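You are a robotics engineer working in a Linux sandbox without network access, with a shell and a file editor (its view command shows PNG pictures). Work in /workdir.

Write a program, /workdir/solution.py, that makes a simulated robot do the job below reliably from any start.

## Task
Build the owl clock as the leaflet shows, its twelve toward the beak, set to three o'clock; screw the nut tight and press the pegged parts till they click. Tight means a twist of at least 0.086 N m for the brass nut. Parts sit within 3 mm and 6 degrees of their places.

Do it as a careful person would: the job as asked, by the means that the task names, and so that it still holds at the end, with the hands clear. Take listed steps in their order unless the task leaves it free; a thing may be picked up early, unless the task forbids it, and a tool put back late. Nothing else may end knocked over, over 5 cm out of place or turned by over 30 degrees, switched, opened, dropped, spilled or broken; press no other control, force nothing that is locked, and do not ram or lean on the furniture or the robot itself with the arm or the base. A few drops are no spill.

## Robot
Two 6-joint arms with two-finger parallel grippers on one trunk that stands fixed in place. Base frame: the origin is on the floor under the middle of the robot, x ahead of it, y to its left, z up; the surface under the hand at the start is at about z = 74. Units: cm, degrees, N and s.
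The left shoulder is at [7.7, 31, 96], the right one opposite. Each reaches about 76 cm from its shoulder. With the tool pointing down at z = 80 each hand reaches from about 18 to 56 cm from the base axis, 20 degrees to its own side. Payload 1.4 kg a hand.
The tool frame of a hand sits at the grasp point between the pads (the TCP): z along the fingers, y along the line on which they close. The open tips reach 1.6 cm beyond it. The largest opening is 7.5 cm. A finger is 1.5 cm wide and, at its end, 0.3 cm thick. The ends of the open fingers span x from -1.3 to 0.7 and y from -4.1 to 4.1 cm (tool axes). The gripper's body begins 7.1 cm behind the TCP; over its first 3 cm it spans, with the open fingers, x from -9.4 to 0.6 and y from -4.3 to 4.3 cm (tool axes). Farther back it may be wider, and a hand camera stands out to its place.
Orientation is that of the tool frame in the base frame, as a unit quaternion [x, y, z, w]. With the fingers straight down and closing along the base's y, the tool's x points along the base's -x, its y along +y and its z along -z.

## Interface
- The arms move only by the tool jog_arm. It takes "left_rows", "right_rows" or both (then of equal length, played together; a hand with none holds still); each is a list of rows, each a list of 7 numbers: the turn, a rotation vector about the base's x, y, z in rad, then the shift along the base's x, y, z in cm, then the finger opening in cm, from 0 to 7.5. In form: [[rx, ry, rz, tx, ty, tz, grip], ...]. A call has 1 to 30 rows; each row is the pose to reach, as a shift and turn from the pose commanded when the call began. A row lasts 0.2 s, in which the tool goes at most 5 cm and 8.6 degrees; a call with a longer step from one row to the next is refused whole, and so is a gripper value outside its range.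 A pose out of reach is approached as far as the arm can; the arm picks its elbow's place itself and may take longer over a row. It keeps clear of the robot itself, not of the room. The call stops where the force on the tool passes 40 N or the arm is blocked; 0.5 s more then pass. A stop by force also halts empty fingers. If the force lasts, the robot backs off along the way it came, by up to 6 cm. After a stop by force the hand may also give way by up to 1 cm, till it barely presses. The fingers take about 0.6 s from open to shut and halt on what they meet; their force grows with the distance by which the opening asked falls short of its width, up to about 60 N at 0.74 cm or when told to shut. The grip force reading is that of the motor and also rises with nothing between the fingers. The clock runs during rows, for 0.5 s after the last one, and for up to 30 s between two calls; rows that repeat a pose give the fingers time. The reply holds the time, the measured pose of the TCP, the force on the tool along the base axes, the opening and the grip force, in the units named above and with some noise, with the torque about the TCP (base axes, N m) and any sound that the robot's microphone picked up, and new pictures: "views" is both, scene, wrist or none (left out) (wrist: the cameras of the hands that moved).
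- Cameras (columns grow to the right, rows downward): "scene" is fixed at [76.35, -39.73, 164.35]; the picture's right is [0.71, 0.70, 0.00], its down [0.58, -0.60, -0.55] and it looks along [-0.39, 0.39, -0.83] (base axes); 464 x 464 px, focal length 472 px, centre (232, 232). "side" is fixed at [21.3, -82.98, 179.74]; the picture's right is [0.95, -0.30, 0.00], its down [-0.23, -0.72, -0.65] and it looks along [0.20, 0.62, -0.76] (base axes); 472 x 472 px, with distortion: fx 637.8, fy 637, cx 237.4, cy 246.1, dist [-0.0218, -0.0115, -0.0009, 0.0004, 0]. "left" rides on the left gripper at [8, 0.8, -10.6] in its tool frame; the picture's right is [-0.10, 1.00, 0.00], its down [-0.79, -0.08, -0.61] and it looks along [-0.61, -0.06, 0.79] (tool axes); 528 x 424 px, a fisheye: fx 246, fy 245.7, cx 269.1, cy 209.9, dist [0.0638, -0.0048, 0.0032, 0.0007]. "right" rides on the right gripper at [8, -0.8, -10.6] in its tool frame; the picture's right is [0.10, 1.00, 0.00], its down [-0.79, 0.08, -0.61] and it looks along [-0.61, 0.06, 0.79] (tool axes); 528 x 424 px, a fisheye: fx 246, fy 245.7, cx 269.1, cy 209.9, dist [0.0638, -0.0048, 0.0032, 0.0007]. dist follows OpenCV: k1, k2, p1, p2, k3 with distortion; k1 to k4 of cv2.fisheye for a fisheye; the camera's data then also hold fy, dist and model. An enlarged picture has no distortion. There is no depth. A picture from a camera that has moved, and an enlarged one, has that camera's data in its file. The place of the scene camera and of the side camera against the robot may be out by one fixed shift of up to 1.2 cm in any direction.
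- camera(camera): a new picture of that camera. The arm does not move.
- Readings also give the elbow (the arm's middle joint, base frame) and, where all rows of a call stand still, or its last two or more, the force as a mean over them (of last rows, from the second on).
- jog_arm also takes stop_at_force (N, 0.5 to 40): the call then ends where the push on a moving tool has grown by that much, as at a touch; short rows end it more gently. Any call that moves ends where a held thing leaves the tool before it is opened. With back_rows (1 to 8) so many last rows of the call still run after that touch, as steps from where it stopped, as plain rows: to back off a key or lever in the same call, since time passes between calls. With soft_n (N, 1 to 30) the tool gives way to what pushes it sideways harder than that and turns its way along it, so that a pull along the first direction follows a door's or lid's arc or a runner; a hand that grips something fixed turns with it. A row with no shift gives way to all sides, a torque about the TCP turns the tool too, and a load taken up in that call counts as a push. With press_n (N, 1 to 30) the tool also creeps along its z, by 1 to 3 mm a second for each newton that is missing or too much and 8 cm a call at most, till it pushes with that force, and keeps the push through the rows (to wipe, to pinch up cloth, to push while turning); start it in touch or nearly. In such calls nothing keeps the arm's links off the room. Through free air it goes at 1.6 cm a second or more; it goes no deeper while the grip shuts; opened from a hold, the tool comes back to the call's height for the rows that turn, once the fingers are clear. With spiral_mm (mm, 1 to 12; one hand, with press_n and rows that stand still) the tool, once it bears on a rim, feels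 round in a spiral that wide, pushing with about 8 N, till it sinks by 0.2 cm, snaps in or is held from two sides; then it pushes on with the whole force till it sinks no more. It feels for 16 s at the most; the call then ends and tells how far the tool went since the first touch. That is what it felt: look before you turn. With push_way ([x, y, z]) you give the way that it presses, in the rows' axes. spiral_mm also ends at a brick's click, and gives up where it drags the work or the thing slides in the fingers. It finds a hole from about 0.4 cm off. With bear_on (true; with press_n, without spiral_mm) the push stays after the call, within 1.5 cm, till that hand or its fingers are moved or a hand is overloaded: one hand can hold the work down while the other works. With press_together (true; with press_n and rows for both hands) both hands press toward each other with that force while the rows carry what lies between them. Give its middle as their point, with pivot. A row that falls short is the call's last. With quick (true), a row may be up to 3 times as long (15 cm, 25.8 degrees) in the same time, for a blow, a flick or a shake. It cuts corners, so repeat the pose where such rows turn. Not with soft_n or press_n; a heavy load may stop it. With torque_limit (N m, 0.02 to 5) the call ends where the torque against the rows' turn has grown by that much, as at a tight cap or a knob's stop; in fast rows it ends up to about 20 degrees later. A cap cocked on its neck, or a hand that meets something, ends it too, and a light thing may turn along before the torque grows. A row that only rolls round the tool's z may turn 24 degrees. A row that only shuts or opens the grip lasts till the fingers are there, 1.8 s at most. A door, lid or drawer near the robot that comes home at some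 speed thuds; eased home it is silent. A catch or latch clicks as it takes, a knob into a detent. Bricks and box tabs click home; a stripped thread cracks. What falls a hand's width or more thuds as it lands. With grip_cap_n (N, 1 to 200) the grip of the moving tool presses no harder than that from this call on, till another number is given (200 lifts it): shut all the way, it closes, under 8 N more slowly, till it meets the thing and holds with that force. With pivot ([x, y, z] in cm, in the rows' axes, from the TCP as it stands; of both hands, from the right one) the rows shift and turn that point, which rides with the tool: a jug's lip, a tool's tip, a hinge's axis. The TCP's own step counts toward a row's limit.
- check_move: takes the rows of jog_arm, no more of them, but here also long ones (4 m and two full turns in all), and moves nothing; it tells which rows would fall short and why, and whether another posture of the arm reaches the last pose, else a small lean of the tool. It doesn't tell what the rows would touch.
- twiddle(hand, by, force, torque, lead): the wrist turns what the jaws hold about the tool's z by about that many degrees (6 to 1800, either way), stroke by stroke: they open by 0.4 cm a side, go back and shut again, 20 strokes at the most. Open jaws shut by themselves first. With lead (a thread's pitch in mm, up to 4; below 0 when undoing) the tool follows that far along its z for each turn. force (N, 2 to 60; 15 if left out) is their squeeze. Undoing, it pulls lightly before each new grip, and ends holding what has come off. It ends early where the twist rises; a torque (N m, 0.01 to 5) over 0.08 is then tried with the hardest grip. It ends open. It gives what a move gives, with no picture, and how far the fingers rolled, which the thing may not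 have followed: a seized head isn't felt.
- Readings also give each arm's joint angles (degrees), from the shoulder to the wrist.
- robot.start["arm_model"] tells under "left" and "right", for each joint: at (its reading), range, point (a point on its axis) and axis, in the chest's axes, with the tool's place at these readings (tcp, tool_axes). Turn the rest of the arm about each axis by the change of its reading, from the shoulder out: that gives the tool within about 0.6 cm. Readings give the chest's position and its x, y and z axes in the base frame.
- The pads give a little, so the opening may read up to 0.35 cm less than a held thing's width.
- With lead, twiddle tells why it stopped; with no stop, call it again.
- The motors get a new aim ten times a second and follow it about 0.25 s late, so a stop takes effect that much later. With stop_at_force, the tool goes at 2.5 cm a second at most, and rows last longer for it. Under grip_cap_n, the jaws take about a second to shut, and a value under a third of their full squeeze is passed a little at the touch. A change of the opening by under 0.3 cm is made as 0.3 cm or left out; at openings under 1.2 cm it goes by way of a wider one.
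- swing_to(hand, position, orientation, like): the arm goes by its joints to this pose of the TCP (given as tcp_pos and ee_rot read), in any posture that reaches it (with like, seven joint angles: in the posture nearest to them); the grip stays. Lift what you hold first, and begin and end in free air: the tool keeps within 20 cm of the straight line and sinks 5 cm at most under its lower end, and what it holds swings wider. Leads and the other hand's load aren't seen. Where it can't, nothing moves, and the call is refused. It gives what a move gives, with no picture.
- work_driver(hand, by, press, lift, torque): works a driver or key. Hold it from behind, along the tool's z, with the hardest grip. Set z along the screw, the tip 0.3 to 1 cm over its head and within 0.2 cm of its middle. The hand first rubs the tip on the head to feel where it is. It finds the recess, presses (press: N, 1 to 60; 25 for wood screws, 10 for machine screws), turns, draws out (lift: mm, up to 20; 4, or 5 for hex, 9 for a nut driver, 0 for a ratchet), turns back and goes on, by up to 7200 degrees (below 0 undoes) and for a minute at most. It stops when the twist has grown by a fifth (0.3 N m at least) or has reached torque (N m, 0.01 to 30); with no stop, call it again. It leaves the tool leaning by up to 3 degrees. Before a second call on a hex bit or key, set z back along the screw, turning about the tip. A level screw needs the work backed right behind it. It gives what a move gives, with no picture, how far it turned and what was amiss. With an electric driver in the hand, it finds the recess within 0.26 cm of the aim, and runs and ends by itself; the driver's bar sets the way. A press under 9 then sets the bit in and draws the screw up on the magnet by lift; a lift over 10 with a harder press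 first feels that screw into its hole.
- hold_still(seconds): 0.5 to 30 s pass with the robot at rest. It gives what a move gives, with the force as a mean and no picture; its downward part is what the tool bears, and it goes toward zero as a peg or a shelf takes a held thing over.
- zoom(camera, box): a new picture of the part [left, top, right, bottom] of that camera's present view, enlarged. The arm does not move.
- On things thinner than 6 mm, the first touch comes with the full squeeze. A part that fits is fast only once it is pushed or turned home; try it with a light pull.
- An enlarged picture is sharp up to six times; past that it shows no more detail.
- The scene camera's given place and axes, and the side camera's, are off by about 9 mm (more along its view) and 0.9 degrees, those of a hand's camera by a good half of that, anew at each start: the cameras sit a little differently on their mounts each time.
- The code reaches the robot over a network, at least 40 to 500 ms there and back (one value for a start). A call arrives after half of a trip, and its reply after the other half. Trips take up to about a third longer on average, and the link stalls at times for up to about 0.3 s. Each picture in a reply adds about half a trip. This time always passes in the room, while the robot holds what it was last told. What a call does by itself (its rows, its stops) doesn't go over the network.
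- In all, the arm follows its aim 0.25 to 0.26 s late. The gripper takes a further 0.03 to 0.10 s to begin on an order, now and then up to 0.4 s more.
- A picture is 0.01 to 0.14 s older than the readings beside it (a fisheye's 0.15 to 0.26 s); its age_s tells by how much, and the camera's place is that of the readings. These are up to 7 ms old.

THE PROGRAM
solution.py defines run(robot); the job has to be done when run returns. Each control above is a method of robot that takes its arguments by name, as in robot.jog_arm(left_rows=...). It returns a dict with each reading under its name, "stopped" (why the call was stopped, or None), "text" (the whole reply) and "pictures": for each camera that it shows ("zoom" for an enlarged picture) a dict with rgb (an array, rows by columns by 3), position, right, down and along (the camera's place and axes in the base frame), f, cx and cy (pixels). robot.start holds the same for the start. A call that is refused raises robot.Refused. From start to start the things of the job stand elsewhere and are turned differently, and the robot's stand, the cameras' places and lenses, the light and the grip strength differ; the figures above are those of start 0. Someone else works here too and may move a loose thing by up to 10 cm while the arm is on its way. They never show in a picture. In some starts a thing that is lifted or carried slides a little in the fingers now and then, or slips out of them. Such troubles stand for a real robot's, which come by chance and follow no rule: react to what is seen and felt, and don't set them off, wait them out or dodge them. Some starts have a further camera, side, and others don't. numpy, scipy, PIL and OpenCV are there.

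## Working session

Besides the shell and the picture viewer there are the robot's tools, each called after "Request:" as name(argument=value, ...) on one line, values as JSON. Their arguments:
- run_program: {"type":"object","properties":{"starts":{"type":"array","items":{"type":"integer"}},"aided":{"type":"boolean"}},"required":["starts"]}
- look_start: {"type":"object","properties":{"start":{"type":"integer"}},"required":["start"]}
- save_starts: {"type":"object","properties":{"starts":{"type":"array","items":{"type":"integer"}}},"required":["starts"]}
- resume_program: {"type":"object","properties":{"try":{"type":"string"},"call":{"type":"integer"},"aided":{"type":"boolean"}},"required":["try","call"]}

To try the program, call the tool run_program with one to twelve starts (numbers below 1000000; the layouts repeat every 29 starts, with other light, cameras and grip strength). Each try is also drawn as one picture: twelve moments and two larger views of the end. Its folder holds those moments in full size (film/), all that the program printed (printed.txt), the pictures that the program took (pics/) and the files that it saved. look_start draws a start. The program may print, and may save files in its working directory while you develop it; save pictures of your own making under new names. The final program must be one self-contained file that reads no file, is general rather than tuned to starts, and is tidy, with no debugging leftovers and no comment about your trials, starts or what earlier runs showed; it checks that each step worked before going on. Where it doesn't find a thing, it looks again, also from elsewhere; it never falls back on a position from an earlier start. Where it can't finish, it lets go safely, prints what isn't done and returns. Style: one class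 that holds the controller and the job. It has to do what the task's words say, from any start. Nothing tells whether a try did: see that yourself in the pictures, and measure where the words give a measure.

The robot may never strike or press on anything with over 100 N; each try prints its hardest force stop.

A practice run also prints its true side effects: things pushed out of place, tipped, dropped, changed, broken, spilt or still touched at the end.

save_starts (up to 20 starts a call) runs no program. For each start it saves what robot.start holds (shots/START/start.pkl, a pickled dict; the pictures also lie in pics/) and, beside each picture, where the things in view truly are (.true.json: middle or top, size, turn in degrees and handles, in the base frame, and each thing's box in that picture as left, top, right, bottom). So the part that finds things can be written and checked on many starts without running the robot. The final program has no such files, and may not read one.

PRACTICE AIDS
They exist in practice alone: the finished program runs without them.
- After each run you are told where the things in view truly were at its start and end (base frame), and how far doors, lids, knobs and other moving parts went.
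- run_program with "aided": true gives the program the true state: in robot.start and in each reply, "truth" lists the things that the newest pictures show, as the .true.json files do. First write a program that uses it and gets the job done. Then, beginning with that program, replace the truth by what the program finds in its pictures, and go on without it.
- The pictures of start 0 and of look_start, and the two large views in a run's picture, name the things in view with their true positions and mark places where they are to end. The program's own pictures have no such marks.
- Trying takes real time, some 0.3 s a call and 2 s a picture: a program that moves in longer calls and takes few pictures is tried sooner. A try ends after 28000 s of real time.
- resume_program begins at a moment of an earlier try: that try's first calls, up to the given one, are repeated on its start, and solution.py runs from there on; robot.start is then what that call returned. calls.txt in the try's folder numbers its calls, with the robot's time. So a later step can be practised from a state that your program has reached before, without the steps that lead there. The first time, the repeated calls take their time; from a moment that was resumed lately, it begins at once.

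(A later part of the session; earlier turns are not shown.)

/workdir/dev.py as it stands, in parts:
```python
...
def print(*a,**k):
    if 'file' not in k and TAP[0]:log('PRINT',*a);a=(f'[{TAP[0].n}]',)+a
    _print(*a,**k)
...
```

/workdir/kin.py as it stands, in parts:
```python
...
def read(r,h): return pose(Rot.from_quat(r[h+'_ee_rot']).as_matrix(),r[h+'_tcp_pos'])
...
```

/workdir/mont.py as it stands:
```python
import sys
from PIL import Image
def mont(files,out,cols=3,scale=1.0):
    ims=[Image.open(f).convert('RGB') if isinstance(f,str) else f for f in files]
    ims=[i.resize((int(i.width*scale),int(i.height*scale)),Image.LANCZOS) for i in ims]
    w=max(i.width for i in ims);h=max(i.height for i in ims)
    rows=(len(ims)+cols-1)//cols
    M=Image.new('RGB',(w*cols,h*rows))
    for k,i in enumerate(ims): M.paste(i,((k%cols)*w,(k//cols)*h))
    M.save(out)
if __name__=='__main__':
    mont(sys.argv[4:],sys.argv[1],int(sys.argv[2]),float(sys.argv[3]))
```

```bash
cd /workdir && sed -n 95,175p src/b_models.py; grep -n "HELD_SPREAD\|SLID_SPREAD\|REGRASP_COST" src/*.py | head; cat dev.py
```

```text
    tip = [[.779, .009, 1.47], [.779, .279, 1.47], [-.292, .009, 1.508], [-.292, .279, 1.508], [-1.378, 0, .272]]
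    root = [[.6, .2, -7], [.864, 3.106, -7], [-7.473, .396, -7], [-3, 3, -7]]
    return [solid('dark', (np.array(corners) + [0, gap / 2, 0]) * [1, side, 1], pitch=pitch)
            for side in (-1, 1) for corners, pitch in ((tip + knee, .1), (knee + root, .4))]


def thinned(points, pitch):
    return points[np.unique((points / pitch).round(), axis=0, return_index=True)[1]]


FINGER_POINTS = thinned(np.vstack([body.points[body.points[:, 2] > -5] for body in gripper_model(0)[2:]]), .35)
FINGER_BACKS = np.array([(x, y, z) for y in (0, .7, 1.4, 2.1) for x, z in ((-5.5, -3.6), (-6.8, -4.8), (-8.1, -5.9))])
GRIPPER_FRONT = np.array([(x, y * width, z) for y in np.linspace(-1, 1, 9) for x in (-9.4, -4.4, .6)
                          for width, z in ((4.8, -7.1), (5.5, -9))])
GRIPPER_BODY = [solid('dark', stack(box(-4.4, 0, 5, 5), -25, -7.1), pitch=9)]

# A part's origin lies under its hole, and its y axis points to the owl's head when it is in place.
MODELS = dict(
    board=board_model(),
    wing=[solid('navy', stack(np.vstack([oval(0, 1.702, 1.794, 2.396), oval(0, -.763, 1.739, 2.871),
                                         oval(0, -5.406, .288, n=12)]), 0, .9), pitch=.25),
          hole('light', oval(0, 1.9, .336, n=12), .9), hole('light', oval(0, -1.9, .336, n=12), .9)],
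    foot=[solid('warm', stack(mirrored(oval(.974, .806, .287, n=12), oval(1.484, -.809, .287, n=12)), 0, .9)),
          *[solid('warm', stack(oval(x, -1.197, .588, n=20), 0, .83)) for x in (-1.246, 0, 1.246)],
          hole('light', box(0, 0, .392), .9)],
    beak=[solid('warm', stack(mirrored(oval(1.187, .705, .178, n=12), oval(0, -1.754, .178, n=12)), 0, 1.2)),
          hole('light', box(0, 0, .392), 1.2)],
    eye=[solid('any', stack(circle(2.6, 48), (0, .977), .06, .84, (.9, .977)), pitch=.4),
         hole('shade', circle(2.605, 48), .84), hole('white', circle(.436, 16), .9)],
    pupil=[solid('dark', stack(circle(1.193), 0, .92, (1.13, .85), (1.3, .55), (1.4, .1)))],
    movement=[solid('dark', stack(box(0, 0, 2.55), 0, 1.6), pitch=.25),
              solid('white', stack(box(0, 3.25, .77, .7), .3, 1.), 'top'),
              solid('brass', stack(circle(.495, 16), 1.6, 2.66, (2.9, .8)), pitch=.1),
              solid('any', stack(circle(.29, 12), 2.9, 3.65, (3.74, .8)), pitch=.1),
              solid('brass', stack(circle(.176, 12), 3.74, 5.01, (5.2, .6)), pitch=.1)],
    face=[solid('warm', stack(circle(6.104, 64), 0, 1.23, (1.4, .972)), pitch=.4, opaque=False),
          solid('warm', stack(circle(5.507, 64), .382, 1.259), 'waist', .4),
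          solid('red', stack([[0, 3.198], [.573, 2.231], [-.573, 2.231]], .382, .39), 'top', .1, opaque=False),
          hole('white', circle(.548, 16), .382), solid(None, stack(circle(6.), 0, .36), pitch=9)],
    nut=[solid('brass', stack(circle(1.21), (0, .941), .578, (.8, .91)), pitch=.3),
         hole('any', circle(1.1), .8), hole('any', circle(.53, 16), .8)],
    hour=hand_model('dark', (.393, .56), (2.296, 3.474), .299),
    minute=hand_model('red', (.298, .422), (3.784, 4.961), .197),
    cap=[solid('brass', stack(circle(.652), 0, .697, (1.1, .609)), pitch=.1)])
TWELVE_MARK = 2
SHAFT_ABOVE_FACE = MODELS['movement'][2:] + [solid(None, stack(circle(3), 1.5, 2.), pitch=9)]
FACE_COLOURS = [solid('white', stack(circle(6.), 0, .38), pitch=9), MODELS['face'][TWELVE_MARK],
                *[solid('warm', stack(oval(x, y, .5, n=6), 0, 1.4), pitch=9) for x, y in circle(5.8, 48)]]
WAIST = .45
BORES = dict(pupil=[('shade', circle(.435, 16), -.01)], cap=[('shade', circle(.2, 16), -.01)],
             beak=[('any', box(0, 0, .392), z) for z in (-.01, 1.22)])
# The ways in which a part may come to rest: the degrees by which its top has tipped toward x, after a turn about z.
STANDING = {'standing beak': (90, -90), 'toppled beak': (90, 25.8)}
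FALLEN = STANDING | {'toppled pupil': (90, 0), 'overturned pupil': (180, 0),
                     'toppled cap': (90, 0), 'tipped cap': (129, 0), 'overturned cap': (180, 0)}
ROUND, POINTERS = ('eye', 'pupil', 'nut', 'cap', 'overturned pupil', 'overturned cap'), ('hour', 'minute')


def own_kind(kind):
    """The kind of part, however it lies."""
    return kind.split()[-1]


def resting(kind):
    """The pose of a fallen part that rests with its waist over the origin."""
    tip, turn = np.array(FALLEN[kind]) * DEG
    T = spin(1, tip) @ flat(z=-WAIST, yaw=turn)
    return raised(T, -apply(T, MODELS[own_kind(kind)][0].corners)[:, 2].min())


def fallen_model(kind):
    body, T = MODELS[own_kind(kind)][0], resting(kind)
    return [solid(body.tint, apply(T, body.corners)),
            *[solid(tint, apply(T, stack(outline, z - .01, z)), pitch=.1, opaque=False)
              for tint, outline, z in BORES[own_kind(kind)]]]


MODELS |= {kind: fallen_model(kind) for kind in FALLEN}


src/d_controller.py:13:REGRASP_COST = 3.
src/d_controller.py:15:HELD_SPREAD = np.array([.04, .06, .04, .6 * DEG, 1.5 * DEG, 1.5 * DEG])
src/d_controller.py:16:SLID_SPREAD = np.array([.3, .08, .3, 1.5 * DEG, 8 * DEG, 3 * DEG])
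src/d_controller.py:384:        fit = max((fit_with(HELD_SPREAD, [part.in_hand], reaches) for reaches in (NEAR[2:], NEAR)),
src/d_controller.py:387:            slid = fit_with(SLID_SPREAD, [pose((x, 0, z), (0, tilt * DEG, 0)) @ part.taken for x in (-.5, 0, .5)
src/e_planning.py:268:        least = min((end[0] for end in ends), default=np.inf) + REGRASP_COST
src/e_planning.py:280:                plans.append(Record(cost=total[best] + REGRASP_COST, arm=arm, part=part, grasp=grasp,
"""development wrapper: concatenates src/*.py, logs calls and fits"""
import re,glob,os,pickle,sys,time
import numpy as np
from PIL import Image
np.set_printoptions(precision=3,suppress=True,linewidth=170)
def source(): return ''.join(open(f).read() for f in sorted(glob.glob('/workdir/src/*.py')))
import linecache
_s=source();linecache.cache['owl']=(len(_s),None,_s.splitlines(True),'owl')
exec(compile(_s,'owl','exec'),globals())
NAMES={'owl wing':'wing','owl foot':'foot','owl beak':'beak','eye disc':'eye','owl pupil':'pupil','clock movement':'movement','clock face':'face','brass nut':'nut','centre cap':'cap','hour hand':'hour','minute hand':'minute','owl board':'board'}
MID=dict(wing=-.8,foot=-.35,beak=-.5,movement=.7,hour=1.38,minute=2.17,board=3.95)
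def truepose(t):
    k=NAMES[t['name']];return flat(t['centre'][0],t['centre'][1],t['foot_top_z'][0],(t['yaw']-(90 if k=='hour' else 0))*DEG)@flat(0,-MID.get(k,0))
def six(T): return np.r_[T[:3,3],turn_of(T)/DEG].round(2)
def drawfit(picture,fit,crop=True,size=400):
    im=picture['rgb'].copy();u=project(picture,apply(fit.pose,fit.edges.points));k=1.
    if crop and len(u):
        c=(u.max(0)+u.min(0))/2;s=max(40,np.ptp(u,axis=0).max()/2*1.25+10);k=size/(2*s)
        im=cv2.warpAffine(im,np.array([[k,0,-(c[0]-s)*k+(k-1)/2],[0,k,-(c[1]-s)*k+(k-1)/2]]),(size,size),flags=cv2.INTER_CUBIC);u=(u-c+s)*k
    for p,g in zip(u,fit.good):cv2.circle(im,(int(p[0]),int(p[1])),1,(0,255,0) if g else (255,0,255),-1)
    return im
class Tap:
    """counts calls; keeps last truth"""
    def __init__(s,r):s._r=r;s.start=r.start;s.Refused=r.Refused;s.n=0;s.truth=r.start.get('truth');s.log=[];s.drop=None
    def __getattr__(s,name):
        def f(**k):
            if name=='jog_arm' and s.drop:
                s.drop[0]-=1
                if s.drop[0]==0:
                    rows=k.get('left_rows') or k['right_rows'];i=int(s.drop[1]*(len(rows)-1));rows+=[list(rows[-1]) for _ in range(min(30-len(rows),max(0,i+8-len(rows))))]
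                    for row in rows[i:i+4]:row[6]=min(7.5,s.drop[2]+1.5)
                    log('DROP at row',i,'of',len(rows));s.drop=None
            r=getattr(s._r,name)(**k);s.n+=1
            if r.get('truth'):s.truth=r['truth']
            odd=[l for l in r.get('text','').splitlines() if not re.match(r'(time_s|(left|right)_[a-z_ ]+|stops so far|chest \w+):|(left|right) joints allow',l)]
            if name in('zoom','camera'):odd=[l for l in odd if 'heard' in l]
            if odd or r.get('stopped'):log('   ',name,r.get('stopped'),'|',' / '.join(odd)[:400])
            s.log.append((name,k,{a:b for a,b in r.items() if a!='pictures'}))
            return r
        return f
    def __getstate__(s):return {}
    def __setstate__(s,d):pass
BEST={};SCORES=[];FITS=[None];SAVE=[True];TAP=[None]
_fit=fit_edges
def fit_edges(picture,model,*a,**k):
    f=_fit(picture,model,*a,**k);FITS[0]=f;SCORES.append((round(float(f.score),2),int(f.count)))
    if SAVE[0] and TAP[0]:
        kind=next((n for n,m in MODELS.items() if m is model),'shaft' if model is SHAFT_ABOVE_FACE else next((n+'_seat' for n,m in MODELS.items() if m[0] is model[0]),'fingers'));os.makedirs('fits',exist_ok=True)
        name=f'fits/{TAP[0].n:04d}_{kind.replace(" ","-")}'
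        if f.score>=BEST.get(name,0):
            BEST[name]=f.score;Image.fromarray(drawfit(picture,f)).save(name+'.jpg',quality=88)
            if kind!='board' or f.score<.6:
                ok,png=cv2.imencode('.png',picture['rgb']);pickle.dump(({x:png if x=='rgb' else y for x,y in picture.items() if x!='smooth'},kind,(a[0],a[1],None,*a[3:]),k),open(name+'.pk2','wb'))
    return f
def tap(robot):TAP[0]=Tap(robot);return TAP[0]
def checkpoint(job,name):
    d={k:v for k,v in vars(job).items() if k not in('robot','reply')};pickle.dump((d,job.robot.start,job.robot.n),open(name+'.pkl','wb'));log('CHECKPOINT',name)
def restore(cls,robot,path):
    d,start,n=pickle.load(open(path,'rb'));job=cls.__new__(cls);vars(job).update(d);job.robot=tap(robot);job.reply=robot.start;job.robot.start=start;job.robot.n=n
    for t in job.things:t.model=SHAFT_ABOVE_FACE if t.kind=='movement' and job.named('face')[0].done else MODELS[t.kind]
    return job
def log(*a):
    with open('log.txt','a') as f:print(f'[{TAP[0].n if TAP[0] else 0}]',*[np.round(x,2) if isinstance(x,(np.ndarray,float,np.floating)) else x for x in a],file=f if TAP[0] else None)
def rel(j,kind):
    "true pose of the named things in the true board frame"
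    T=[t for t in j.robot.truth or [] if t['name']=='owl board']
    if not T:return None
    B=inverse(truepose(T[0]));return [(six(B@truepose(t))[[0,1,2,5]].tolist(),t['tilt']) for t in j.robot.truth if NAMES.get(t['name'])==kind and np.linalg.norm((B@truepose(t))[:2,3])<13]
def force(j,arm):return np.array(j.reply.get(arm.hand+'_mean force') or j.reply[arm.hand+'_contact_force'])
UNITS=np.array([1,1,1,DEG,DEG,DEG])
def note(*a):
    with open('notes.txt','a') as f:print(f'[{TAP[0].n if TAP[0] else 0}]',*[np.round(x,2) if isinstance(x,(np.ndarray,float,np.floating)) else x for x in a],file=f)

_print=print
def print(*a,**k):
    if 'file' not in k and TAP[0]:log('PRINT',*a);a=(f'[{TAP[0].n}]',)+a
    _print(*a,**k)
def instrument(j):
    "checkpoints and comparisons with the truth"
    C=OwlClockBuilder;install,survey=C.install,C.survey
    def s(j):
        survey(j);T=j.robot.start.get('truth')
        if T:
            out=[]
            for t in j.things:
                P=min((truepose(x) for x in T if NAMES.get(x['name'])==t.kind),key=lambda P:np.linalg.norm((P-j.place(t))[:2,3]),default=None)
                if P is not None:out.append(f"{t.kind}:{np.linalg.norm((P-j.place(t))[:2,3]):.1f}/{0 if t.kind in ROUND else wrap(yaw_of(P)-yaw_of(j.place(t)))/DEG:.0f}")
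            log('SURVEY',*out)
        checkpoint(j,'survey')
    def i(j,job):
        n=next(k for k,x in enumerate(j.steps) if x is job)
        if job.part and job.part.done:return
        install(j,job);log('DONE',n,job.kind,rel(j,job.kind));checkpoint(j,f'step{n}')
    C.install,C.survey=i,s
def truths(j,kind):
    j.robot.camera(camera='scene');return [(t['centre'],t['yaw'],t['tilt']) for t in j.robot.truth or [] if NAMES.get(t['name'])==kind]
def dropping(j,seed,which=range(15)):
    "lets each part fall once on its way to its peg; goes on with the next step where one is given up"
    C=OwlClockBuilder;thread_on,install,seek=C.thread_on,C.install,C.seek;rng=np.random.default_rng(seed);todo=set(which)
    def t(j,arm,job,turn):
        n=next(k for k,x in enumerate(j.steps) if x is job)
        if n in todo:todo.discard(n);j.robot.drop=[1 if rng.random()<.75 else 2,rng.uniform(.2,1),arm.holds.width]
        thread_on(j,arm,job,turn)
    def s(j,kind,near=None):
        if near is not None and j.missing(kind):log('TRUTH',kind,truths(j,kind),'near',near)
        seek(j,kind,near)
    def i(j,job):
        try:install(j,job)
        except RuntimeError as e:
            print('GAVE UP',job.kind,e,truths(j,job.kind))
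            if job.top>6 or job.kind=='movement':raise
    C.thread_on,C.install,C.seek=t,i,s
def final(j):
    if j.robot.start.get('truth'):
        j.robot.camera(camera='scene');print('END',{k:[x[0][2:] for x in rel(j,k) or []] for k in LOOKS})
```

```bash
cd /workdir && cat > t32.py <<'E'
import glob,re,ast
for f in sorted(glob.glob('runs/0[34]*/log.txt')):
    L=open(f).read().splitlines()
    out=[]
    for k in ('hour','minute'):
        idx=[i for i,l in enumerate(L) if re.search(r'DONE \d+ '+k,l)]
        if not idx: continue
        i=idx[0]
        m=re.search(r'\(\[(.*?)\]',L[i])
        if not m: continue
        y=float(m.group(1).split(',')[3])+(90 if k=='hour' else 0)
        pl=[l for l in L[:i] if ' plan '+k in l][-1]
        li=[l for l in L[:i] if ' lifted ' in l][-1]
        se=[l for l in L[:i] if ' seat '+k in l][-1]
        out.append(f"{k} {y:+.0f} lean {pl.split()[4]} {re.findall(r'[(].*[)]',li)[-1]}")
    if out: print(f.split('/')[1],' | '.join(out))
E
python t32.py; sed -n 345,356p runs/048_start4/log.txt; sed -n 415,430p runs/048_start4/log.txt; ls runs/048_start4/fits | grep -E "^(10[5-7]|13[2-8]).*(hour|minute).*jpg"; grep -n "def hand_model" -A12 src/b_models.py
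```

```text
[1050] plan hour left 16.0 1.63 [ 37.79  39.24 -32.42] False
[1056] gripping at [0.12 0.06 0.05 0.01 0.05 0.01]
[1058] gap 1.5 1.57 -0.21
[1060] lifted [-0.05  0.19  0.1   0.05  0.02 -0.64] [-0.07  0.27  0.03  0.61  0.32 -0.68] [(0.98, 64)]
[1068] dip hour 0 1 [-0.04  0.07] 0 0.57
[1069] slid [-0.12  0.03 -0.08]
[1071] push 5 [-0.9  0.9  7.8] 79.9
[1072]     jog_arm None | heard: snap
[1072] push 9 [-3.3  1.7 12.9] 79.73
[1077] seat hour 0.78 [ 0.03  0.03  0.11 -0.14  0.02  5.25] 0.01 [([0.0, -0.03, 4.1, -85.0], 0)]
[1077] DONE 12 hour [([0.0, -0.03, 4.1, -85.0], 0)]
[1077] CHECKPOINT step12
[1326] plan minute left 16.0 4.19 [ 41.71  -6.   159.56] False
[1331] gripping at [-0.08 -0.06  0.04  0.03 -0.03 -0.06]
[1333] gap 1.46 1.57 0.04
[1335] lifted [-0.04 -0.06  0.11  0.2   0.07 -0.99] [ 0.02  0.02  0.04  0.25 -0.19 -0.62] [(0.95, 40)]
[1348] dip minute 0 4 [0.   0.04] 0 0.06
[1356] dip minute 1 3 [-0.12  0.  ] 0 0.03
[1362] dip minute 2 1 [ 0.01 -0.07] 0 0.03
[1368] dip minute 3 1 [ 0.12 -0.04] 0 0.07
[1373] dip minute 4 0 [-0.05 -0.06] 0 0.07
[1381] dip minute 5 4 [0.09 0.05] 0 0.99
[1383]     jog_arm None | heard: snap
[1383] push 5 [-5.3  3.1  7.2] 80.74
[1388] seat minute 0.95 [ 0.09 -0.02  0.02 -0.05  0.47  4.58] 0.12 [([-0.01, -0.13, 5.0, 5.0], 0)]
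[1388] DONE 13 minute [([-0.01, -0.13, 5.0, 5.0], 0)]
[1388] CHECKPOINT step13
[1388] plan cap left 16.0 1.51 [41.5  23.62 -0.  ] False
1052_hour.jpg
1054_hour.jpg
1058_hour.jpg
1060_hour.jpg
1063_hour.jpg
1066_hour.jpg
1077_hour_seat.jpg
1079_minute.jpg
1323_minute.jpg
1326_minute.jpg
1328_minute.jpg
1330_minute.jpg
1333_minute.jpg
1335_minute.jpg
1339_hour.jpg
1339_minute.jpg
1342_hour.jpg
1342_minute.jpg
1351_hour.jpg
1351_minute.jpg
1359_hour.jpg
1359_minute.jpg
1365_hour.jpg
1365_minute.jpg
1371_hour.jpg
1371_minute.jpg
1376_hour.jpg
1376_minute.jpg
1388_minute_seat.jpg
86:def hand_model(tint, widths, lengths, bore):
87-    blade = mirrored([[widths[0], .5], [widths[1], lengths[0]], [.02, lengths[1]]])
88-    return [solid(tint, stack(circle(.787), 0, .74, (.8, .93))), solid(tint, stack(blade, 0, .25)),
89-            hole('light', circle(bore, 12), .8)]
90-
91-
92-def gripper_model(gap):
93-    """The two fingers, in the tool's frame."""
94-    knee = [[.796, 0, -1.222], [.796, .753, -1.222], [-2.398, 0, -1.222], [-2.398, .376, -1.222]]
95-    tip = [[.779, .009, 1.47], [.779, .279, 1.47], [-.292, .009, 1.508], [-.292, .279, 1.508], [-1.378, 0, .272]]
96-    root = [[.6, .2, -7], [.864, 3.106, -7], [-7.473, .396, -7], [-3, 3, -7]]
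97-    return [solid('dark', (np.array(corners) + [0, gap / 2, 0]) * [1, side, 1], pitch=pitch)
98-            for side in (-1, 1) for corners, pitch in ((tip + knee, .1), (knee + root, .4))]Traceback (most recent call last):
  File "/workdir/t32.py", line 15, in <module>
    out.append(f"{k} {y:+.0f} lean {pl.split()[4]} {re.findall(r'[(].*[)]',li)[-1]}")
                                                    ~~~~~~~~~~~~~~~~~~~~~~~~~~^^^^
IndexError: list index out of range
```

```bash
cd /workdir && sed -i "s/re.findall(r'\[(\].\*\[)\]',li)\[-1\]/re.findall(r'[(].*[)]',li)[-1:]/" t32.py && python t32.py; cd runs/048_start4/fits; python ../../../mont.py /workdir/tmp/m.png 4 0.7 1054_hour.jpg 1058_hour.jpg 1060_hour.jpg 1066_hour.jpg 1077_hour_seat.jpg 1330_minute.jpg 1335_minute.jpg 1342_minute.jpg 1359_minute.jpg 1371_minute.jpg 1376_minute.jpg 1388_minute_seat.jpg
```

```text
030_start0 hour -1 lean 8.0 [] | minute +0 lean 0.0 []
030_start11 hour +0 lean 8.0 [] | minute +0 lean 0.0 []
030_start5 hour +0 lean 8.0 [] | minute -1 lean 8.0 []
030_start8 hour +0 lean 8.0 [] | minute +0 lean 8.0 []
034_start30 hour +1 lean 0.0 ['(0.13, 11)'] | minute +0 lean 8.0 ['(0.93, 86)']
034_start32 hour +0 lean 0.0 ['(0.15, 18)'] | minute -1 lean 8.0 ['(0.96, 89)']
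034_start33 hour +0 lean 16.0 ['(1.0, 80)'] | minute +0 lean 0.0 ['(0.91, 61)']
034_start35 hour -1 lean 8.0 ['(1.0, 82)'] | minute +0 lean 0.0 ['(0.94, 87)']
034_start36 hour +0 lean 16.0 ['(0.99, 77)'] | minute +0 lean 8.0 ['(0.91, 83)']
034_start38 hour +0 lean 8.0 ['(0.92, 66)'] | minute +0 lean 8.0 ['(1.0, 75)']
034_start43 hour -6 lean 8.0 ['(0.13, 14)'] | minute +0 lean 16.0 ['(0.98, 87)']
036_start30 hour +1 lean 8.0 ['(0.89, 55)'] | minute +0 lean 8.0 ['(0.92, 84)']
036_start34 hour +0 lean 8.0 ['(0.12, 12)'] | minute -1 lean 8.0 ['(1.0, 107)']
036_start35 hour +1 lean 8.0 ['(1.0, 82)'] | minute +0 lean 8.0 ['(0.95, 87)']
036_start37 hour +1 lean 16.0 ['(1.0, 62)'] | minute -1 lean 8.0 ['(1.0, 107)']
036_start40 hour +1 lean 8.0 ['(0.92, 69)'] | minute +0 lean 0.0 ['(0.92, 85)']
036_start41 hour +0 lean 8.0 ['(1.0, 97)'] | minute +0 lean 0.0 ['(0.92, 46)']
036_start42 hour +0 lean 8.0 ['(0.1, 10)'] | minute -1 lean 8.0 ['(0.93, 99)']
039_start43 hour +1 lean 0.0 ['(0.22, 25)'] | minute +0 lean 8.0 ['(0.94, 87)']
039_start60 hour +0 lean 8.0 ['(0.15, 16)'] | minute +0 lean 8.0 ['(0.9, 44)']
039_start62 hour +0 lean 24.0 ['(1.0, 81)'] | minute +0 lean 24.0 ['(1.0, 96)']
039_start67 hour -1 lean 8.0 ['(0.12, 12)'] | minute -1 lean 8.0 ['(0.93, 86)']
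040_start43 hour +1 lean 16.0 ['(0.91, 68)'] | minute -1 lean 8.0 ['(0.98, 102)']
040_start62 hour +0 lean 16.0 ['(1.0, 62)'] | minute -2 lean 16.0 ['(1.0, 100)']
041_start58 hour +0 lean 8.0 ['(0.12, 12)'] | minute +0 lean 8.0 ['(1.0, 44)']
041_start59 hour +2 lean 0.0 ['(0.16, 12)'] | minute +0 lean 8.0 ['(0.92, 86)']
041_start60 hour +0 lean 0.0 ['(0.13, 16)'] | minute -1 lean 0.0 ['(0.89, 82)']
041_start61 hour +0 lean 8.0 ['(0.13, 13)'] | minute +0 lean 8.0 ['(0.95, 86)']
041_start62 hour +0 lean 16.0 ['(0.99, 78)'] | minute +0 lean 0.0 ['(0.91, 61)']
041_start63 hour +0 lean 8.0 ['(0.1, 11)'] | minute +0 lean 8.0 ['(1.0, 106)']
041_start64 hour +1 lean 8.0 ['(0.1, 11)'] | minute +0 lean 8.0 ['(0.95, 88)']
041_start65 hour +0 lean 8.0 ['(0.93, 68)'] | minute +0 lean 8.0 ['(0.92, 83)']
042_start66 hour +0 lean 8.0 ['(0.09, 9)'] | minute -1 lean 8.0 ['(1.0, 108)']
042_start67 hour -1 lean 8.0 ['(0.15, 15)'] | minute +0 lean 0.0 ['(0.9, 43)']
042_start68 hour +1 lean 8.0 ['(1.0, 70)'] | minute +0 lean 8.0 ['(0.94, 46)']
042_start69 hour +0 lean 8.0 ['(0.94, 77)'] | minute +0 lean 0.0 ['(0.91, 85)']
042_start70 hour +0 lean 0.0 ['(0.09, 11)'] | minute +0 lean 0.0 ['(0.91, 50)']
042_start71 hour -1 lean 8.0 ['(0.26, 22)'] | minute -1 lean 8.0 ['(0.94, 101)']
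042_start72 hour +0 lean 8.0 ['(0.15, 15)'] | minute +0 lean 16.0 ['(0.99, 87)']
042_start91 hour +1 lean 16.0 ['(1.0, 81)'] | minute +1 lean 0.0 ['(0.91, 60)']
043_start59 hour +0 lean 0.0 ['(0.12, 10)'] | minute +0 lean 8.0 ['(0.94, 87)']
043_start63 hour +0 lean 8.0 ['(0.12, 12)'] | minute +0 lean 8.0 ['(1.0, 106)']
043_start64 hour -1 lean 8.0 ['(1.0, 84)'] | minute -1 lean 8.0 ['(0.96, 87)']
043_start67 hour +0 lean 8.0 ['(0.15, 15)'] | minute -8 lean 0.0 ['(0.91, 60)']
043_start70 hour +1 lean 8.0 ['(0.12, 12)'] | minute +1 lean 0.0 ['(0.95, 55)']
043_start72 hour +0 lean 8.0 ['(0.9, 53)'] | minute +0 lean 16.0 ['(1.0, 89)']
043_start99 hour +9 lean 0.0 ['(0.13, 14)'] | minute +0 lean 0.0 ['(0.91, 70)']
044_start87 hour +1 lean 0.0 ['(0.06, 5)'] | minute +0 lean 8.0 ['(1.0, 48)']
044_start88 hour +0 lean 0.0 ['(0.07, 6)'] | minute +0 lean 8.0 ['(0.96, 88)']
044_start89 hour +0 lean 0.0 ['(0.09, 11)'] | minute +0 lean 0.0 ['(0.86, 56)']
044_start90 hour -1 lean 8.0 ['(0.14, 13)'] | minute +0 lean 8.0 ['(0.97, 84)']
044_start92 hour +0 lean 8.0 ['(0.09, 9)'] | minute +0 lean 8.0 ['(1.0, 104)']
044_start93 hour +0 lean 8.0 ['(1.0, 83)'] | minute +0 lean 8.0 ['(1.0, 91)']
044_start94 hour +0 lean 8.0 ['(0.87, 73)'] | minute +0 lean 8.0 ['(0.94, 88)']
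044_start99 hour +0 lean 8.0 ['(0.12, 11)'] | minute -1 lean 0.0 ['(0.94, 51)']
047_start15 hour +0 lean 8.0 ['(0.12, 12)'] | minute +0 lean 8.0 ['(0.95, 87)']
047_start16 hour +0 lean 0.0 ['(0.12, 10)'] | minute +0 lean 8.0 ['(0.99, 92)']
047_start22 hour -1 lean 16.0 ['(1.0, 56)'] | minute +0 lean 16.0 ['(1.0, 56)']
048_start19 hour +0 lean 8.0 ['(0.16, 14)'] | minute +0 lean 8.0 ['(1.0, 67)']
048_start4 hour +5 lean 16.0 ['(0.98, 64)'] | minute +5 lean 16.0 ['(0.95, 40)']
048_start48 hour +37 lean 8.0 ['(0.12, 9)'] | minute +0 lean 8.0 ['(0.93, 84)']
048_start77 hour +0 lean 8.0 ['(0.11, 10)'] | minute +0 lean 8.0 ['(0.97, 90)']
```

View /workdir/tmp/m.png

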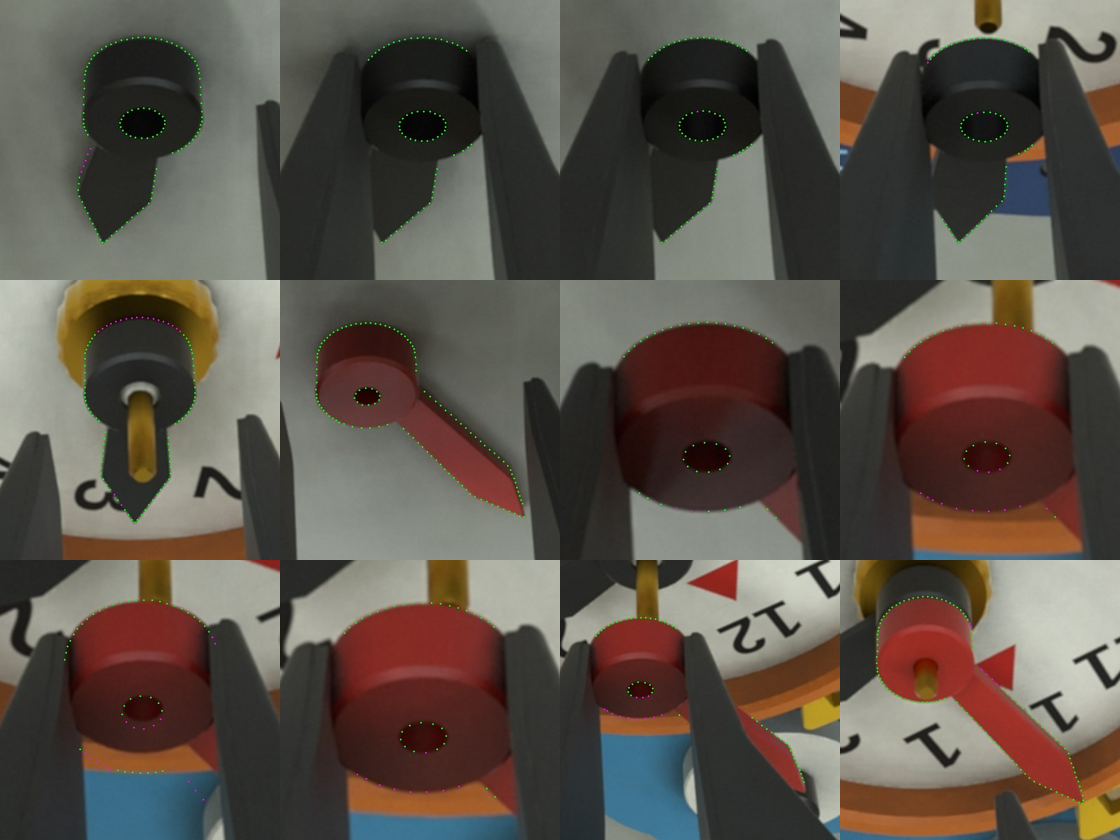

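```bash
cd /workdir && awk -F'[][]' '$2>=1058 && $2<=1078' runs/048_start4/notes.txt | cut -c1-250; echo; awk -F'[][]' '$2>=1370 && $2<=1390' runs/048_start4/notes.txt | cut -c1-250; ls runs/048_start4; sed -n 1,140p src/d_controller.py
```

```text
[1063] mark movement (0.91, 72) [ 0.07  0.03 -0.   -0.03  0.36  4.06] [ 0.01 -0.01 -0.02  0.    0.    0.  ] [0. 0. 0.]
[1063] look [(0.99, 68), (1.0, 70), (0.91, 72)] [-0.02  0.08 -0.07 -0.04 -0.51  3.32]
[1064] approach [ 0.14  0.    0.58 -0.23  0.14 -0.04] [ 0.14 -0.02]
[1066] mark movement (0.96, 68) [ 0.09  0.   -0.01  0.    0.1   5.67] [ 0.01 -0.01 -0.01  0.    0.    0.  ] [ 0. -0.  0.]
[1066] look [(0.97, 68), (0.97, 68), (0.96, 68)] [-0.01  0.09 -0.08 -0.02 -0.53  3.31]
[1067] approach [ 0.08  0.34 -0.23  0.11  0.06  0.07] [-0.    0.07]

[1371] mark movement (1.0, 32) [ 0.01  0.11 -0.05  0.2   0.37  3.38] [ 0.01 -0.01 -0.02  0.    0.    0.  ] [-0.  0.  0.]
[1371] mark hour (0.59, 61) [-0.03  0.03 -0.03  0.07 -0.17  0.4 ] [-0.    0.01 -1.46  0.06  0.    0.  ] [0. 0. 0.]
[1371] look [(0.1, 9), (1.0, 32), (0.59, 61)] [ 0.05  0.07 -0.07 -0.54  0.03  0.74]
[1374] approach [-0.04 -0.12  0.6  -0.42 -0.03  0.06] [-0.01 -0.02]
[1376] mark movement (0.97, 30) [ 0.03  0.08 -0.03  0.14  0.27  2.18] [ 0.01 -0.   -0.02  0.    0.    0.  ] [0. 0. 0.]
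[1376] mark hour (0.6, 62) [-0.02  0.04 -0.02  0.16 -0.2   0.41] [-0.    0.01 -1.46  0.06  0.    0.  ] [ 0.01 -0.    0.  ]
[1376] look [(0.1, 9), (0.97, 30), (0.6, 62)] [ 0.05  0.06 -0.11  0.06 -0.17  0.07]
[1377] approach [ 0.04  0.35 -0.98  0.51  0.09  0.11] [-0.07  0.06]
[1378] approach [-0.08 -0.25  0.44 -0.17 -0.03 -0.09] [ 0.03 -0.09]
[1379] approach [-0.13 -0.28  0.94 -0.44 -0.12  0.  ] [ 0.04 -0.12]
[1380] approach [-0.03 -0.06  0.07 -0.02 -0.12 -0.  ] [0.01 0.01]
calls.txt
film
film.png
fits
log.txt
notes.txt
pics
printed.txt
solution.py
step0.pkl
step1.pkl
step10.pkl
step11.pkl
step12.pkl
step13.pkl
step14.pkl
step2.pkl
step3.pkl
step4.pkl
step5.pkl
step6.pkl
step7.pkl
step8.pkl
step9.pkl
survey.pkl
# ------------------------------------------------------------------ the controller and the job

# An arm's errors: of its base, joint zeros, sag, backlash, the tool's seat, and a rest that wanders.
BASE, ZERO, SAG, BACKLASH, SEAT, WANDER = (slice(6 * k, 6 * k + 6) for k in range(6))
ARM_SPREAD = np.r_[.7, .7, .9, np.array([.8, 1.2, .8, 1, 1, 1, 2, 2, 1.5, .01, .05, .08, .3, .3, .01,
                                         .15, .1, .06, .1, .12, .06]) * DEG,
                   .3, .3, .3, np.array([.5, .5, 4, .05, .05, .06, .1, .08, .08]) * DEG]
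ARM_USUAL = np.r_[np.zeros(15), np.array([.4, .3, 0, -.2, -.1, 0, -.03, -.13, -.02]) * DEG, np.zeros(12)]
FRICTION = np.array([.5, 1.3, 1.1, .8, .75, .75]) * DEG
STIFFNESS, PLAY = np.array([80, 80, 80, 10, 10, 10]), .2 * DEG
WAYS, RUN_UP, EASE = np.array([1, 1, 1, -1, 1, 1]), 3 * DEG, FRICTION * [.4, .6, .6, .6, .4, .6]
LEAST_ELBOW = ELBOW_BEND + 12 * DEG
REGRASP_COST = 3.
HOVER, TIGHT_SPARE = .5, .6
HELD_SPREAD = np.array([.04, .06, .04, .6 * DEG, 1.5 * DEG, 1.5 * DEG])
SLID_SPREAD = np.array([.3, .08, .3, 1.5 * DEG, 8 * DEG, 3 * DEG])
TILT_SPREAD, STEEP_TILTS = np.array([.3, .08, .08]), circle(35 * DEG, 8)
OFFSETS = np.array(list(itertools.product(np.linspace(-.36, .36, 25), repeat=2)))
JIGGLE = np.array([[0, 0, 0], [0, 0, 0], [1, 0, 0], [-1, 0, 0], [0, 1, 0], [0, -1, 0]]) * .1
CARRY_GRIP, NUT_GRIP, FIRM_GRIP = 30, 32, 55
NUT_PITCH, NUT_RUN, NUT_HOLD, NUT_TWIST = .1, .6, .36, .15
TROUBLES = InterruptedError, RuntimeError, ValueError, IndexError


@contextlib.contextmanager
def going_on():
    """Reports a setback, which is raised as an InterruptedError, and lets the work go on."""
    try:
        yield
    except InterruptedError as setback:
        print(f'Setback: {setback}.')


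class OwlClockBuilder:
    """Finds the parts, carries each to its place on the board and makes it fast."""

    def __init__(self, robot):
        self.robot = robot
        self.reply = robot.start
        self.state = np.tile(ARM_USUAL, 2)
        self.spread = np.diag(np.tile(ARM_SPREAD, 2) ** 2)
        self.arms = [self.describe_arm(index, hand) for index, hand in enumerate(HANDS)]
        self.things = []
        self.board = None
        self.steps = leaflet_steps()
        self.working = self.arms[0]
        self.clicked = False
        self.cut_short = False
        self.knocks = 0
        self.lost_at = None
        self.twists = []
        self.flaws = []
        self.known_table = None
        self.bad_spots = np.zeros((0, 2))

    # -------------------------------------------------------------- where the arms are

    def describe_arm(self, index, hand):
        start = self.robot.start
        model = start['arm_model'][hand]
        chest = np.subtract(start[hand + '_tcp_pos'], model['tcp'])
        shoulder = chest + [*model['point'][0][:2], model['point'][1][2]]
        q = self.joint_angles(hand, model['at'])
        limits = np.sort([self.joint_angles(hand, ends) for ends in np.transpose(model['range'])], axis=0)
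        tool = forward(shoulder, q)
        mount = inverse(tool) @ self.camera_reading(start['pictures'][hand])
        return Record(hand=hand, shoulder=shoulder, limits=limits,
                      errors=np.arange(36) + 36 * index, q=q, aim=tool, anchored=False, pull=np.zeros(6),
                      friction=np.array([FRICTION, -FRICTION]), given_mount=mount, mount=mount,
                      gap=start[hand + '_finger_gap'], grip=7.5, holds=None, approaches=0)

    @staticmethod
    def joint_angles(hand, readings):
        """The six joint angles, those of the mirrored right arm counted like the left arm's."""
        q = np.array(readings)[[0, 1, 3, 4, 5, 6]] * DEG
        return q if hand == 'left' else q * [-1, 1, 1, 1, -1, -1] + [0, 0, 0, 0, np.pi, 0]

    @staticmethod
    def camera_reading(picture):
        axes = np.array([picture['right'], picture['down'], picture['along']]).T
        return pose(picture['position'], Rotation.from_matrix(axes).as_matrix())

    @staticmethod
    def bending(errors, q, pull):
        """By how much the joints truly differ from their readings; pull tells which way each last went."""
        pitch = np.cumsum(q[..., 1:4], -1) - [0, ELBOW_BEND, 0]
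        load = np.zeros(q.shape)
        load[..., 3:0:-1] = np.cumsum((np.sin(pitch) * [7.5, 5, 1.4])[..., ::-1], -1)
        load[..., 4] = .6 * np.cos(q[..., 4]) * np.cos(pitch[..., 2])
        return errors[ZERO] + errors[SAG] * load + errors[BACKLASH] * pull + errors[WANDER]

    def tool(self, arm, state=None, q=None):
        """Where the fingers truly are, or would be at the readings q."""
        errors = (self.state if state is None else state)[arm.errors]
        q = arm.q if q is None else q
        chain = forward((0, 0, 0), q + self.bending(errors, q, arm.pull))
        return nudge(nudge(pose(arm.shoulder), errors[BASE]) @ chain, errors[SEAT])

    def camera(self, arm, state=None):
        return self.tool(arm, state) @ arm.mount

    def solve(self, arm, T, pull=0.):
        """The readings at which the fingers truly are at T (one pose or many), and the reach to spare."""
        errors = self.state[arm.errors]
        base, seat = nudge(pose(arm.shoulder), errors[BASE]), nudge(np.eye(4), errors[SEAT])
        bent, spare = backward(np.zeros(3), inverse(base) @ T @ inverse(seat))
        return bent - self.bending(errors, bent, pull), spare

    def joints_for(self, arm, T, pull=0.):
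        return self.solve(arm, T, pull)[0]

    def room(self, arm, T):
        """How freely the arm reaches T (one pose or many): 1 or more is ample, below 0 is not at all."""
        q, spare = self.solve(arm, T)
        to_limits = np.minimum(q - arm.limits[0], arm.limits[1] - q).min(-1)
        balls = (T[..., None, :3, 3] + BALL_MIDDLES @ np.swapaxes(T[..., :3, :3], -1, -2) - arm.shoulder)[..., ::2]
        to_stand = (np.linalg.norm(np.maximum(balls - STAND_EDGE, 0), axis=-1) - BALL_RADII).min(-1)
        return np.min([(spare - .3) / 3, (to_limits - 3 * DEG) / (12 * DEG), (to_stand - .8) / 3], axis=0)

    def note_joints(self, arm, q):
        keep = np.exp(-np.abs(q - arm.q).sum() / (40 * DEG))
        wander = arm.errors[WANDER]
        self.state[wander] *= keep
        self.spread[wander] *= keep
        self.spread[:, wander] *= keep
        self.spread[wander, wander] += (1 - keep ** 2) * ARM_SPREAD[WANDER] ** 2
        arm.pull = np.clip(arm.pull + (q - arm.q) / PLAY, -1, 1)
        arm.q = q

    def listen(self, reply):
        self.clicked |= any(line.startswith('heard') and ('snap' in line or 'click' in line)
                            for line in reply['text'].splitlines())
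        return reply

    def note(self, reply):
        """Takes in the readings of a reply; the TCP's place sharpens the rounded joint angles."""
        self.reply = self.listen(reply)
        for arm in self.arms:
            q = self.joint_angles(arm.hand, reply[arm.hand + '_joint angles'])
            places = np.array([forward(arm.shoulder, q + change)[:3, 3] for change in PROBES])
```

```bash
cd /workdir && grep -n "def fit_floor" -A14 src/d_controller.py; grep -n "def screens" -A16 src/d_controller.py; grep -n "def fit_edges" -A62 src/c_pictures.py; grep -n "def search_plane" -A30 src/c_pictures.py; grep -n "^NEAR\|^FAR\|NEAR, " src/*.py | head -3; cat t10.py | head -30
```

```text
306:    def fit_floor(thing, T):
307-        """The covariance that the faults of a model leave in a fit at T, however sharp the picture."""
308-        large = thing.kind == 'board'
309-        depth = np.r_[inverse(T)[:3, 3], 0, 0, 0] * (.001 if large else max(.006, .012 / thing.model[0].radius))
310-        return np.outer(depth, depth) + np.diag(np.r_[[.012] * 3, [(.06 if large else .6) * DEG] * 3] ** 2)
311-
312-    def measure(self, arm, picture, thing, span=0., near=None):
313-        """Fits a lying thing in a picture and, if the fit is good, updates the filter with it.
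314-
315-        The thing is sought up to span from where it is thought to be, or from the pose near.
316-        """
317-        guess = inverse(self.camera(arm)) @ self.place(thing)
318-        slots, below = arm.errors, thing
319-        while below:
320-            slots, below = np.r_[slots, below.slots], below.on
296:    def screens(self, arm, seen):
297-        """What may hide a thing from the arm's camera, with poses in the camera's frame."""
298-        back = inverse(self.camera(arm))
299-        near = [thing for thing in self.lying(seen) if thing is not self.board
300-                and np.linalg.norm((self.place(thing) - self.place(seen))[:2, 3]) < 25]
301-        return (self.hand_screens(arm)[:2 if seen is arm.holds else 3]
302-                + [(thing.model, back @ self.place(thing), .4 if thing.kind == 'face' and not seen.on else .12)
303-                   for thing in near])
304-
305-    @staticmethod
306-    def fit_floor(thing, T):
307-        """The covariance that the faults of a model leave in a fit at T, however sharp the picture."""
308-        large = thing.kind == 'board'
309-        depth = np.r_[inverse(T)[:3, 3], 0, 0, 0] * (.001 if large else max(.006, .012 / thing.model[0].radius))
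310-        return np.outer(depth, depth) + np.diag(np.r_[[.012] * 3, [(.06 if large else .6) * DEG] * 3] ** 2)
311-
312-    def measure(self, arm, picture, thing, span=0., near=None):
144:def fit_edges(picture, model, guess, spread, screens=(), start=None, reaches=NEAR):
145-    """Fits a model's pose to a picture; spread is the covariance of the step from the guess.
146-
147-    Returns the pose, the step, what the picture alone tells of it (information and evidence),
148-    and as a score the share of the edge points that lie on an edge. Edges of some tints may fade.
149-    """
150-    prior = np.linalg.inv(spread)
151-    step = np.zeros(6) if start is None else step_between(guess, start)
152-    for reach in reaches:
153-        T = nudge(guess, step)
154-        edges = visible_edges(picture, model, T, screens)
155-        if len(edges.body) < 8:
156-            return Record(pose=T, step=step, score=0., count=0, edges=edges, good=np.zeros(len(edges.body), bool))
157-        found, normal, clearness = find_edges(picture, model, edges, T, reach)
158-        misses = [((project(picture, apply(nudge(guess, step + change), edges.points)) - found) * normal).sum(1)
159-                  for change in PROBES]
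160-        miss, slope = misses[0], (np.array(misses[1:]) - misses[0]).T / TINY
161-        noise = np.hypot(.4, .012 * picture['f'] / np.linalg.norm(apply(T, edges.points), axis=1))
162-        change = np.zeros(6)
163-        for blur in np.geomspace(.7 * reach, max(.3, reach / 7), 6):
164-            scale = np.maximum(blur, 1.3 * noise)
165-            weight = clearness / (1 + ((miss + slope @ change) / scale) ** 2) ** 2
166-            weight = weight * min(1., 40 / max(weight.sum(), 1e-9)) / (noise * scale / 1.3)
167-            information = slope.T @ (slope * weight[:, None])
168-            change = -np.linalg.solve(information + prior, slope.T @ (weight * miss) + prior @ step)
169-        step = step + change
170-    good = (np.abs(miss + slope @ change) < 2.4 * noise) & (clearness > .5)
171-    due = (clearness > .5) | np.array([body.tint not in FADING for body in model])[edges.body]
172-    return Record(pose=nudge(guess, step), step=step, information=information, evidence=(information + prior) @ step,
173-                  score=good.sum() / max(due.sum(), .6 * len(due), 14), count=good.sum(), edges=edges, good=good)
174-
175-
176-def search_plane(picture, model, guess, span, turns=(0.,), screens=()):
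177-    """The pose, shifted by up to span in the guess's own plane and turned, whose edges stand out most."""
178-    size = picture['f'] / np.linalg.norm(guess[:3, 3])
179-    pitch = max(span / 14, 1 / size)
180-    gap = max(1.3, pitch * size)
181-    blurred = cv2.GaussianBlur(picture['smooth'], (0, 0), gap / 2)
182-    tones = {tint: tone(tint, blurred) for tint in {body.tint for body in model} - {None}}
183-    line = np.arange(-span, span + pitch / 2, pitch)
184-    shifts = np.array([(x, y, 0) for x in line for y in line])
185-    middle = flat(*middle_of(model))
186-    best = -1., guess
187-    for turn in turns:
188-        T = guess @ middle @ flat(yaw=turn) @ inverse(middle)
189-        edges = visible_edges(picture, model, T, screens)
190-        edges = subset(edges, slice(None, None, 1 + len(edges.body) // 120))
191-        if len(edges.body) < 8:
192-            continue
193-        normal = gap * edge_normals(picture, edges, T)[2]
194-        pixels = project(picture, apply(T, edges.points) + (shifts @ guess[:3, :3].T)[:, None])
195-        merit = np.zeros(len(shifts))
196-        for index in np.unique(edges.body):
197-            own, tint = edges.body == index, model[index].tint
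198-            drop = contrast(tint, *(sample(tones[tint], pixels[:, own] + side * normal[own]) for side in (-1, 1)))
199-            merit += np.clip(drop / .3, -.7, 1).sum(1) / len(own)
200-        if merit.max() > best[0]:
201-            best = merit.max(), pose(guess[:3, :3] @ shifts[merit.argmax()]) @ T
202-    return best[1]
203-
204-
205-def tab_marks(picture, T, screens):
206-    """For each quarter turn of the movement at T, how sharp the picture is where its tab would be.
176:def search_plane(picture, model, guess, span, turns=(0.,), screens=()):
177-    """The pose, shifted by up to span in the guess's own plane and turned, whose edges stand out most."""
178-    size = picture['f'] / np.linalg.norm(guess[:3, 3])
179-    pitch = max(span / 14, 1 / size)
180-    gap = max(1.3, pitch * size)
181-    blurred = cv2.GaussianBlur(picture['smooth'], (0, 0), gap / 2)
182-    tones = {tint: tone(tint, blurred) for tint in {body.tint for body in model} - {None}}
183-    line = np.arange(-span, span + pitch / 2, pitch)
184-    shifts = np.array([(x, y, 0) for x in line for y in line])
185-    middle = flat(*middle_of(model))
186-    best = -1., guess
187-    for turn in turns:
188-        T = guess @ middle @ flat(yaw=turn) @ inverse(middle)
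189-        edges = visible_edges(picture, model, T, screens)
190-        edges = subset(edges, slice(None, None, 1 + len(edges.body) // 120))
191-        if len(edges.body) < 8:
192-            continue
193-        normal = gap * edge_normals(picture, edges, T)[2]
194-        pixels = project(picture, apply(T, edges.points) + (shifts @ guess[:3, :3].T)[:, None])
195-        merit = np.zeros(len(shifts))
196-        for index in np.unique(edges.body):
197-            own, tint = edges.body == index, model[index].tint
198-            drop = contrast(tint, *(sample(tones[tint], pixels[:, own] + side * normal[own]) for side in (-1, 1)))
199-            merit += np.clip(drop / .3, -.7, 1).sum(1) / len(own)
200-        if merit.max() > best[0]:
201-            best = merit.max(), pose(guess[:3, :3] @ shifts[merit.argmax()]) @ T
202-    return best[1]
203-
204-
205-def tab_marks(picture, T, screens):
206-    """For each quarter turn of the movement at T, how sharp the picture is where its tab would be.
src/c_pictures.py:16:NEAR, FAR = (10, 6, 4, 3), (16, 10, 6, 4, 3)
src/c_pictures.py:45:    return cv2.remap(image, pixels[..., 0], pixels[..., 1], cv2.INTER_LINEAR, borderMode=cv2.BORDER_REPLICATE)
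"""held-part hypotheses on logged pictures"""
from ds import *
from dev import _fit
class R0:start={};Refused=Exception
def zoomfiles(run):
    calls=[l.split() for l in open(f'runs/{run}/calls.txt') if l[0].isdigit()]
    return dict(zip([int(c[0]) for c in calls if c[-1]=='zoom'],sorted(glob.glob(f'runs/{run}/pics/*zoom.json'),key=lambda f:int(os.path.basename(f).split('_')[0]))))
for run in sys.argv[1:]:
    d,start,n=pickle.load(open(f'runs/{run}/survey.pkl','rb'));Z=zoomfiles(run)
    looks=[int(re.match(r'\[(\d+)',l)[1]) for l in open(f'runs/{run}/notes.txt') if ' look ' in l]
    L=open(f'runs/{run}/log.txt').read().splitlines();plans=[(int(m[1]),m) for l in L if (m:=re.match(r'\[(\d+)\] plan (\w+) (\w+) ([\d.]+)',l))]
    for l in L:
        if 'gripped at' in l:gap=float(l.split('gap')[1].split()[0])
        m=re.match(r'\[(\d+)\] lifted \[(.*?)\]',l)
        if not m:continue
        c=int(m[1]);pl=[p for k,p in plans if k<c][-1];nxt=min([k for k,p in plans if k>c]+[9999]);kind=pl[2];arm=d['arms'][HANDS.index(pl[3])]
        v=np.array(m[2].split(),float)*UNITS;D=pose(v[:3],v[3:]);H=inverse(arm.mount);scr=[(gripper_model(gap),H,.1),(GRIPPER_BODY,H,.3)];M=MODELS[kind]
        p=load(Z[c]);gs=[g for g in GRASPS[kind] if abs(g.lean/DEG-float(pl[4]))<.1]
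        if kind in ROUND:gs=gs[:1]
        g=max(gs,key=lambda g:_fit(p,M,H@inverse(g.tool)@D,np.diag([.03]*3+[.01]*3)**2,scr,None,(4,3)).score)
        taken=inverse(g.tool)@D;G=H@taken;tp=np.kron(np.eye(2),taken[:3,:3].T);floor=OwlClockBuilder.fit_floor(Record(kind=kind),G);row=[]
        for k in [c]+[x for x in looks if c<x<nxt][:3]:
            p=load(Z[k]);out=[]
            for sp in (HELD_SPREAD,SLID_SPREAD):
                F=tp@np.diag(sp**2)@tp.T+floor/2
                if kind in ROUND:F[5]=F[:,5]=[0,0,0,0,0,1e-8]
                st=[taken] if sp is HELD_SPREAD else [pose((x,0,z),(0,t*DEG,0))@taken for x in(-.4,0,.4) for z in(0,.4) for t in(0,)]
                f=max((_fit(p,M,G,F+floor,scr,H@s,(4,3) if sp is HELD_SPREAD else (16,10,6,4,3)) for s in st),key=lambda f:f.score)
                W=np.linalg.inv(F+floor);e=step_between(inverse(taken),inverse(nudge(taken,F@W@f.step)))/UNITS
                out.append(f"{f.score:.2f}/{f.step@W@f.step:.0f}"+(f" x{e[0]:.2f} z{e[2]:.2f} p{e[4]:.0f}" if sp is SLID_SPREAD else ''))
```

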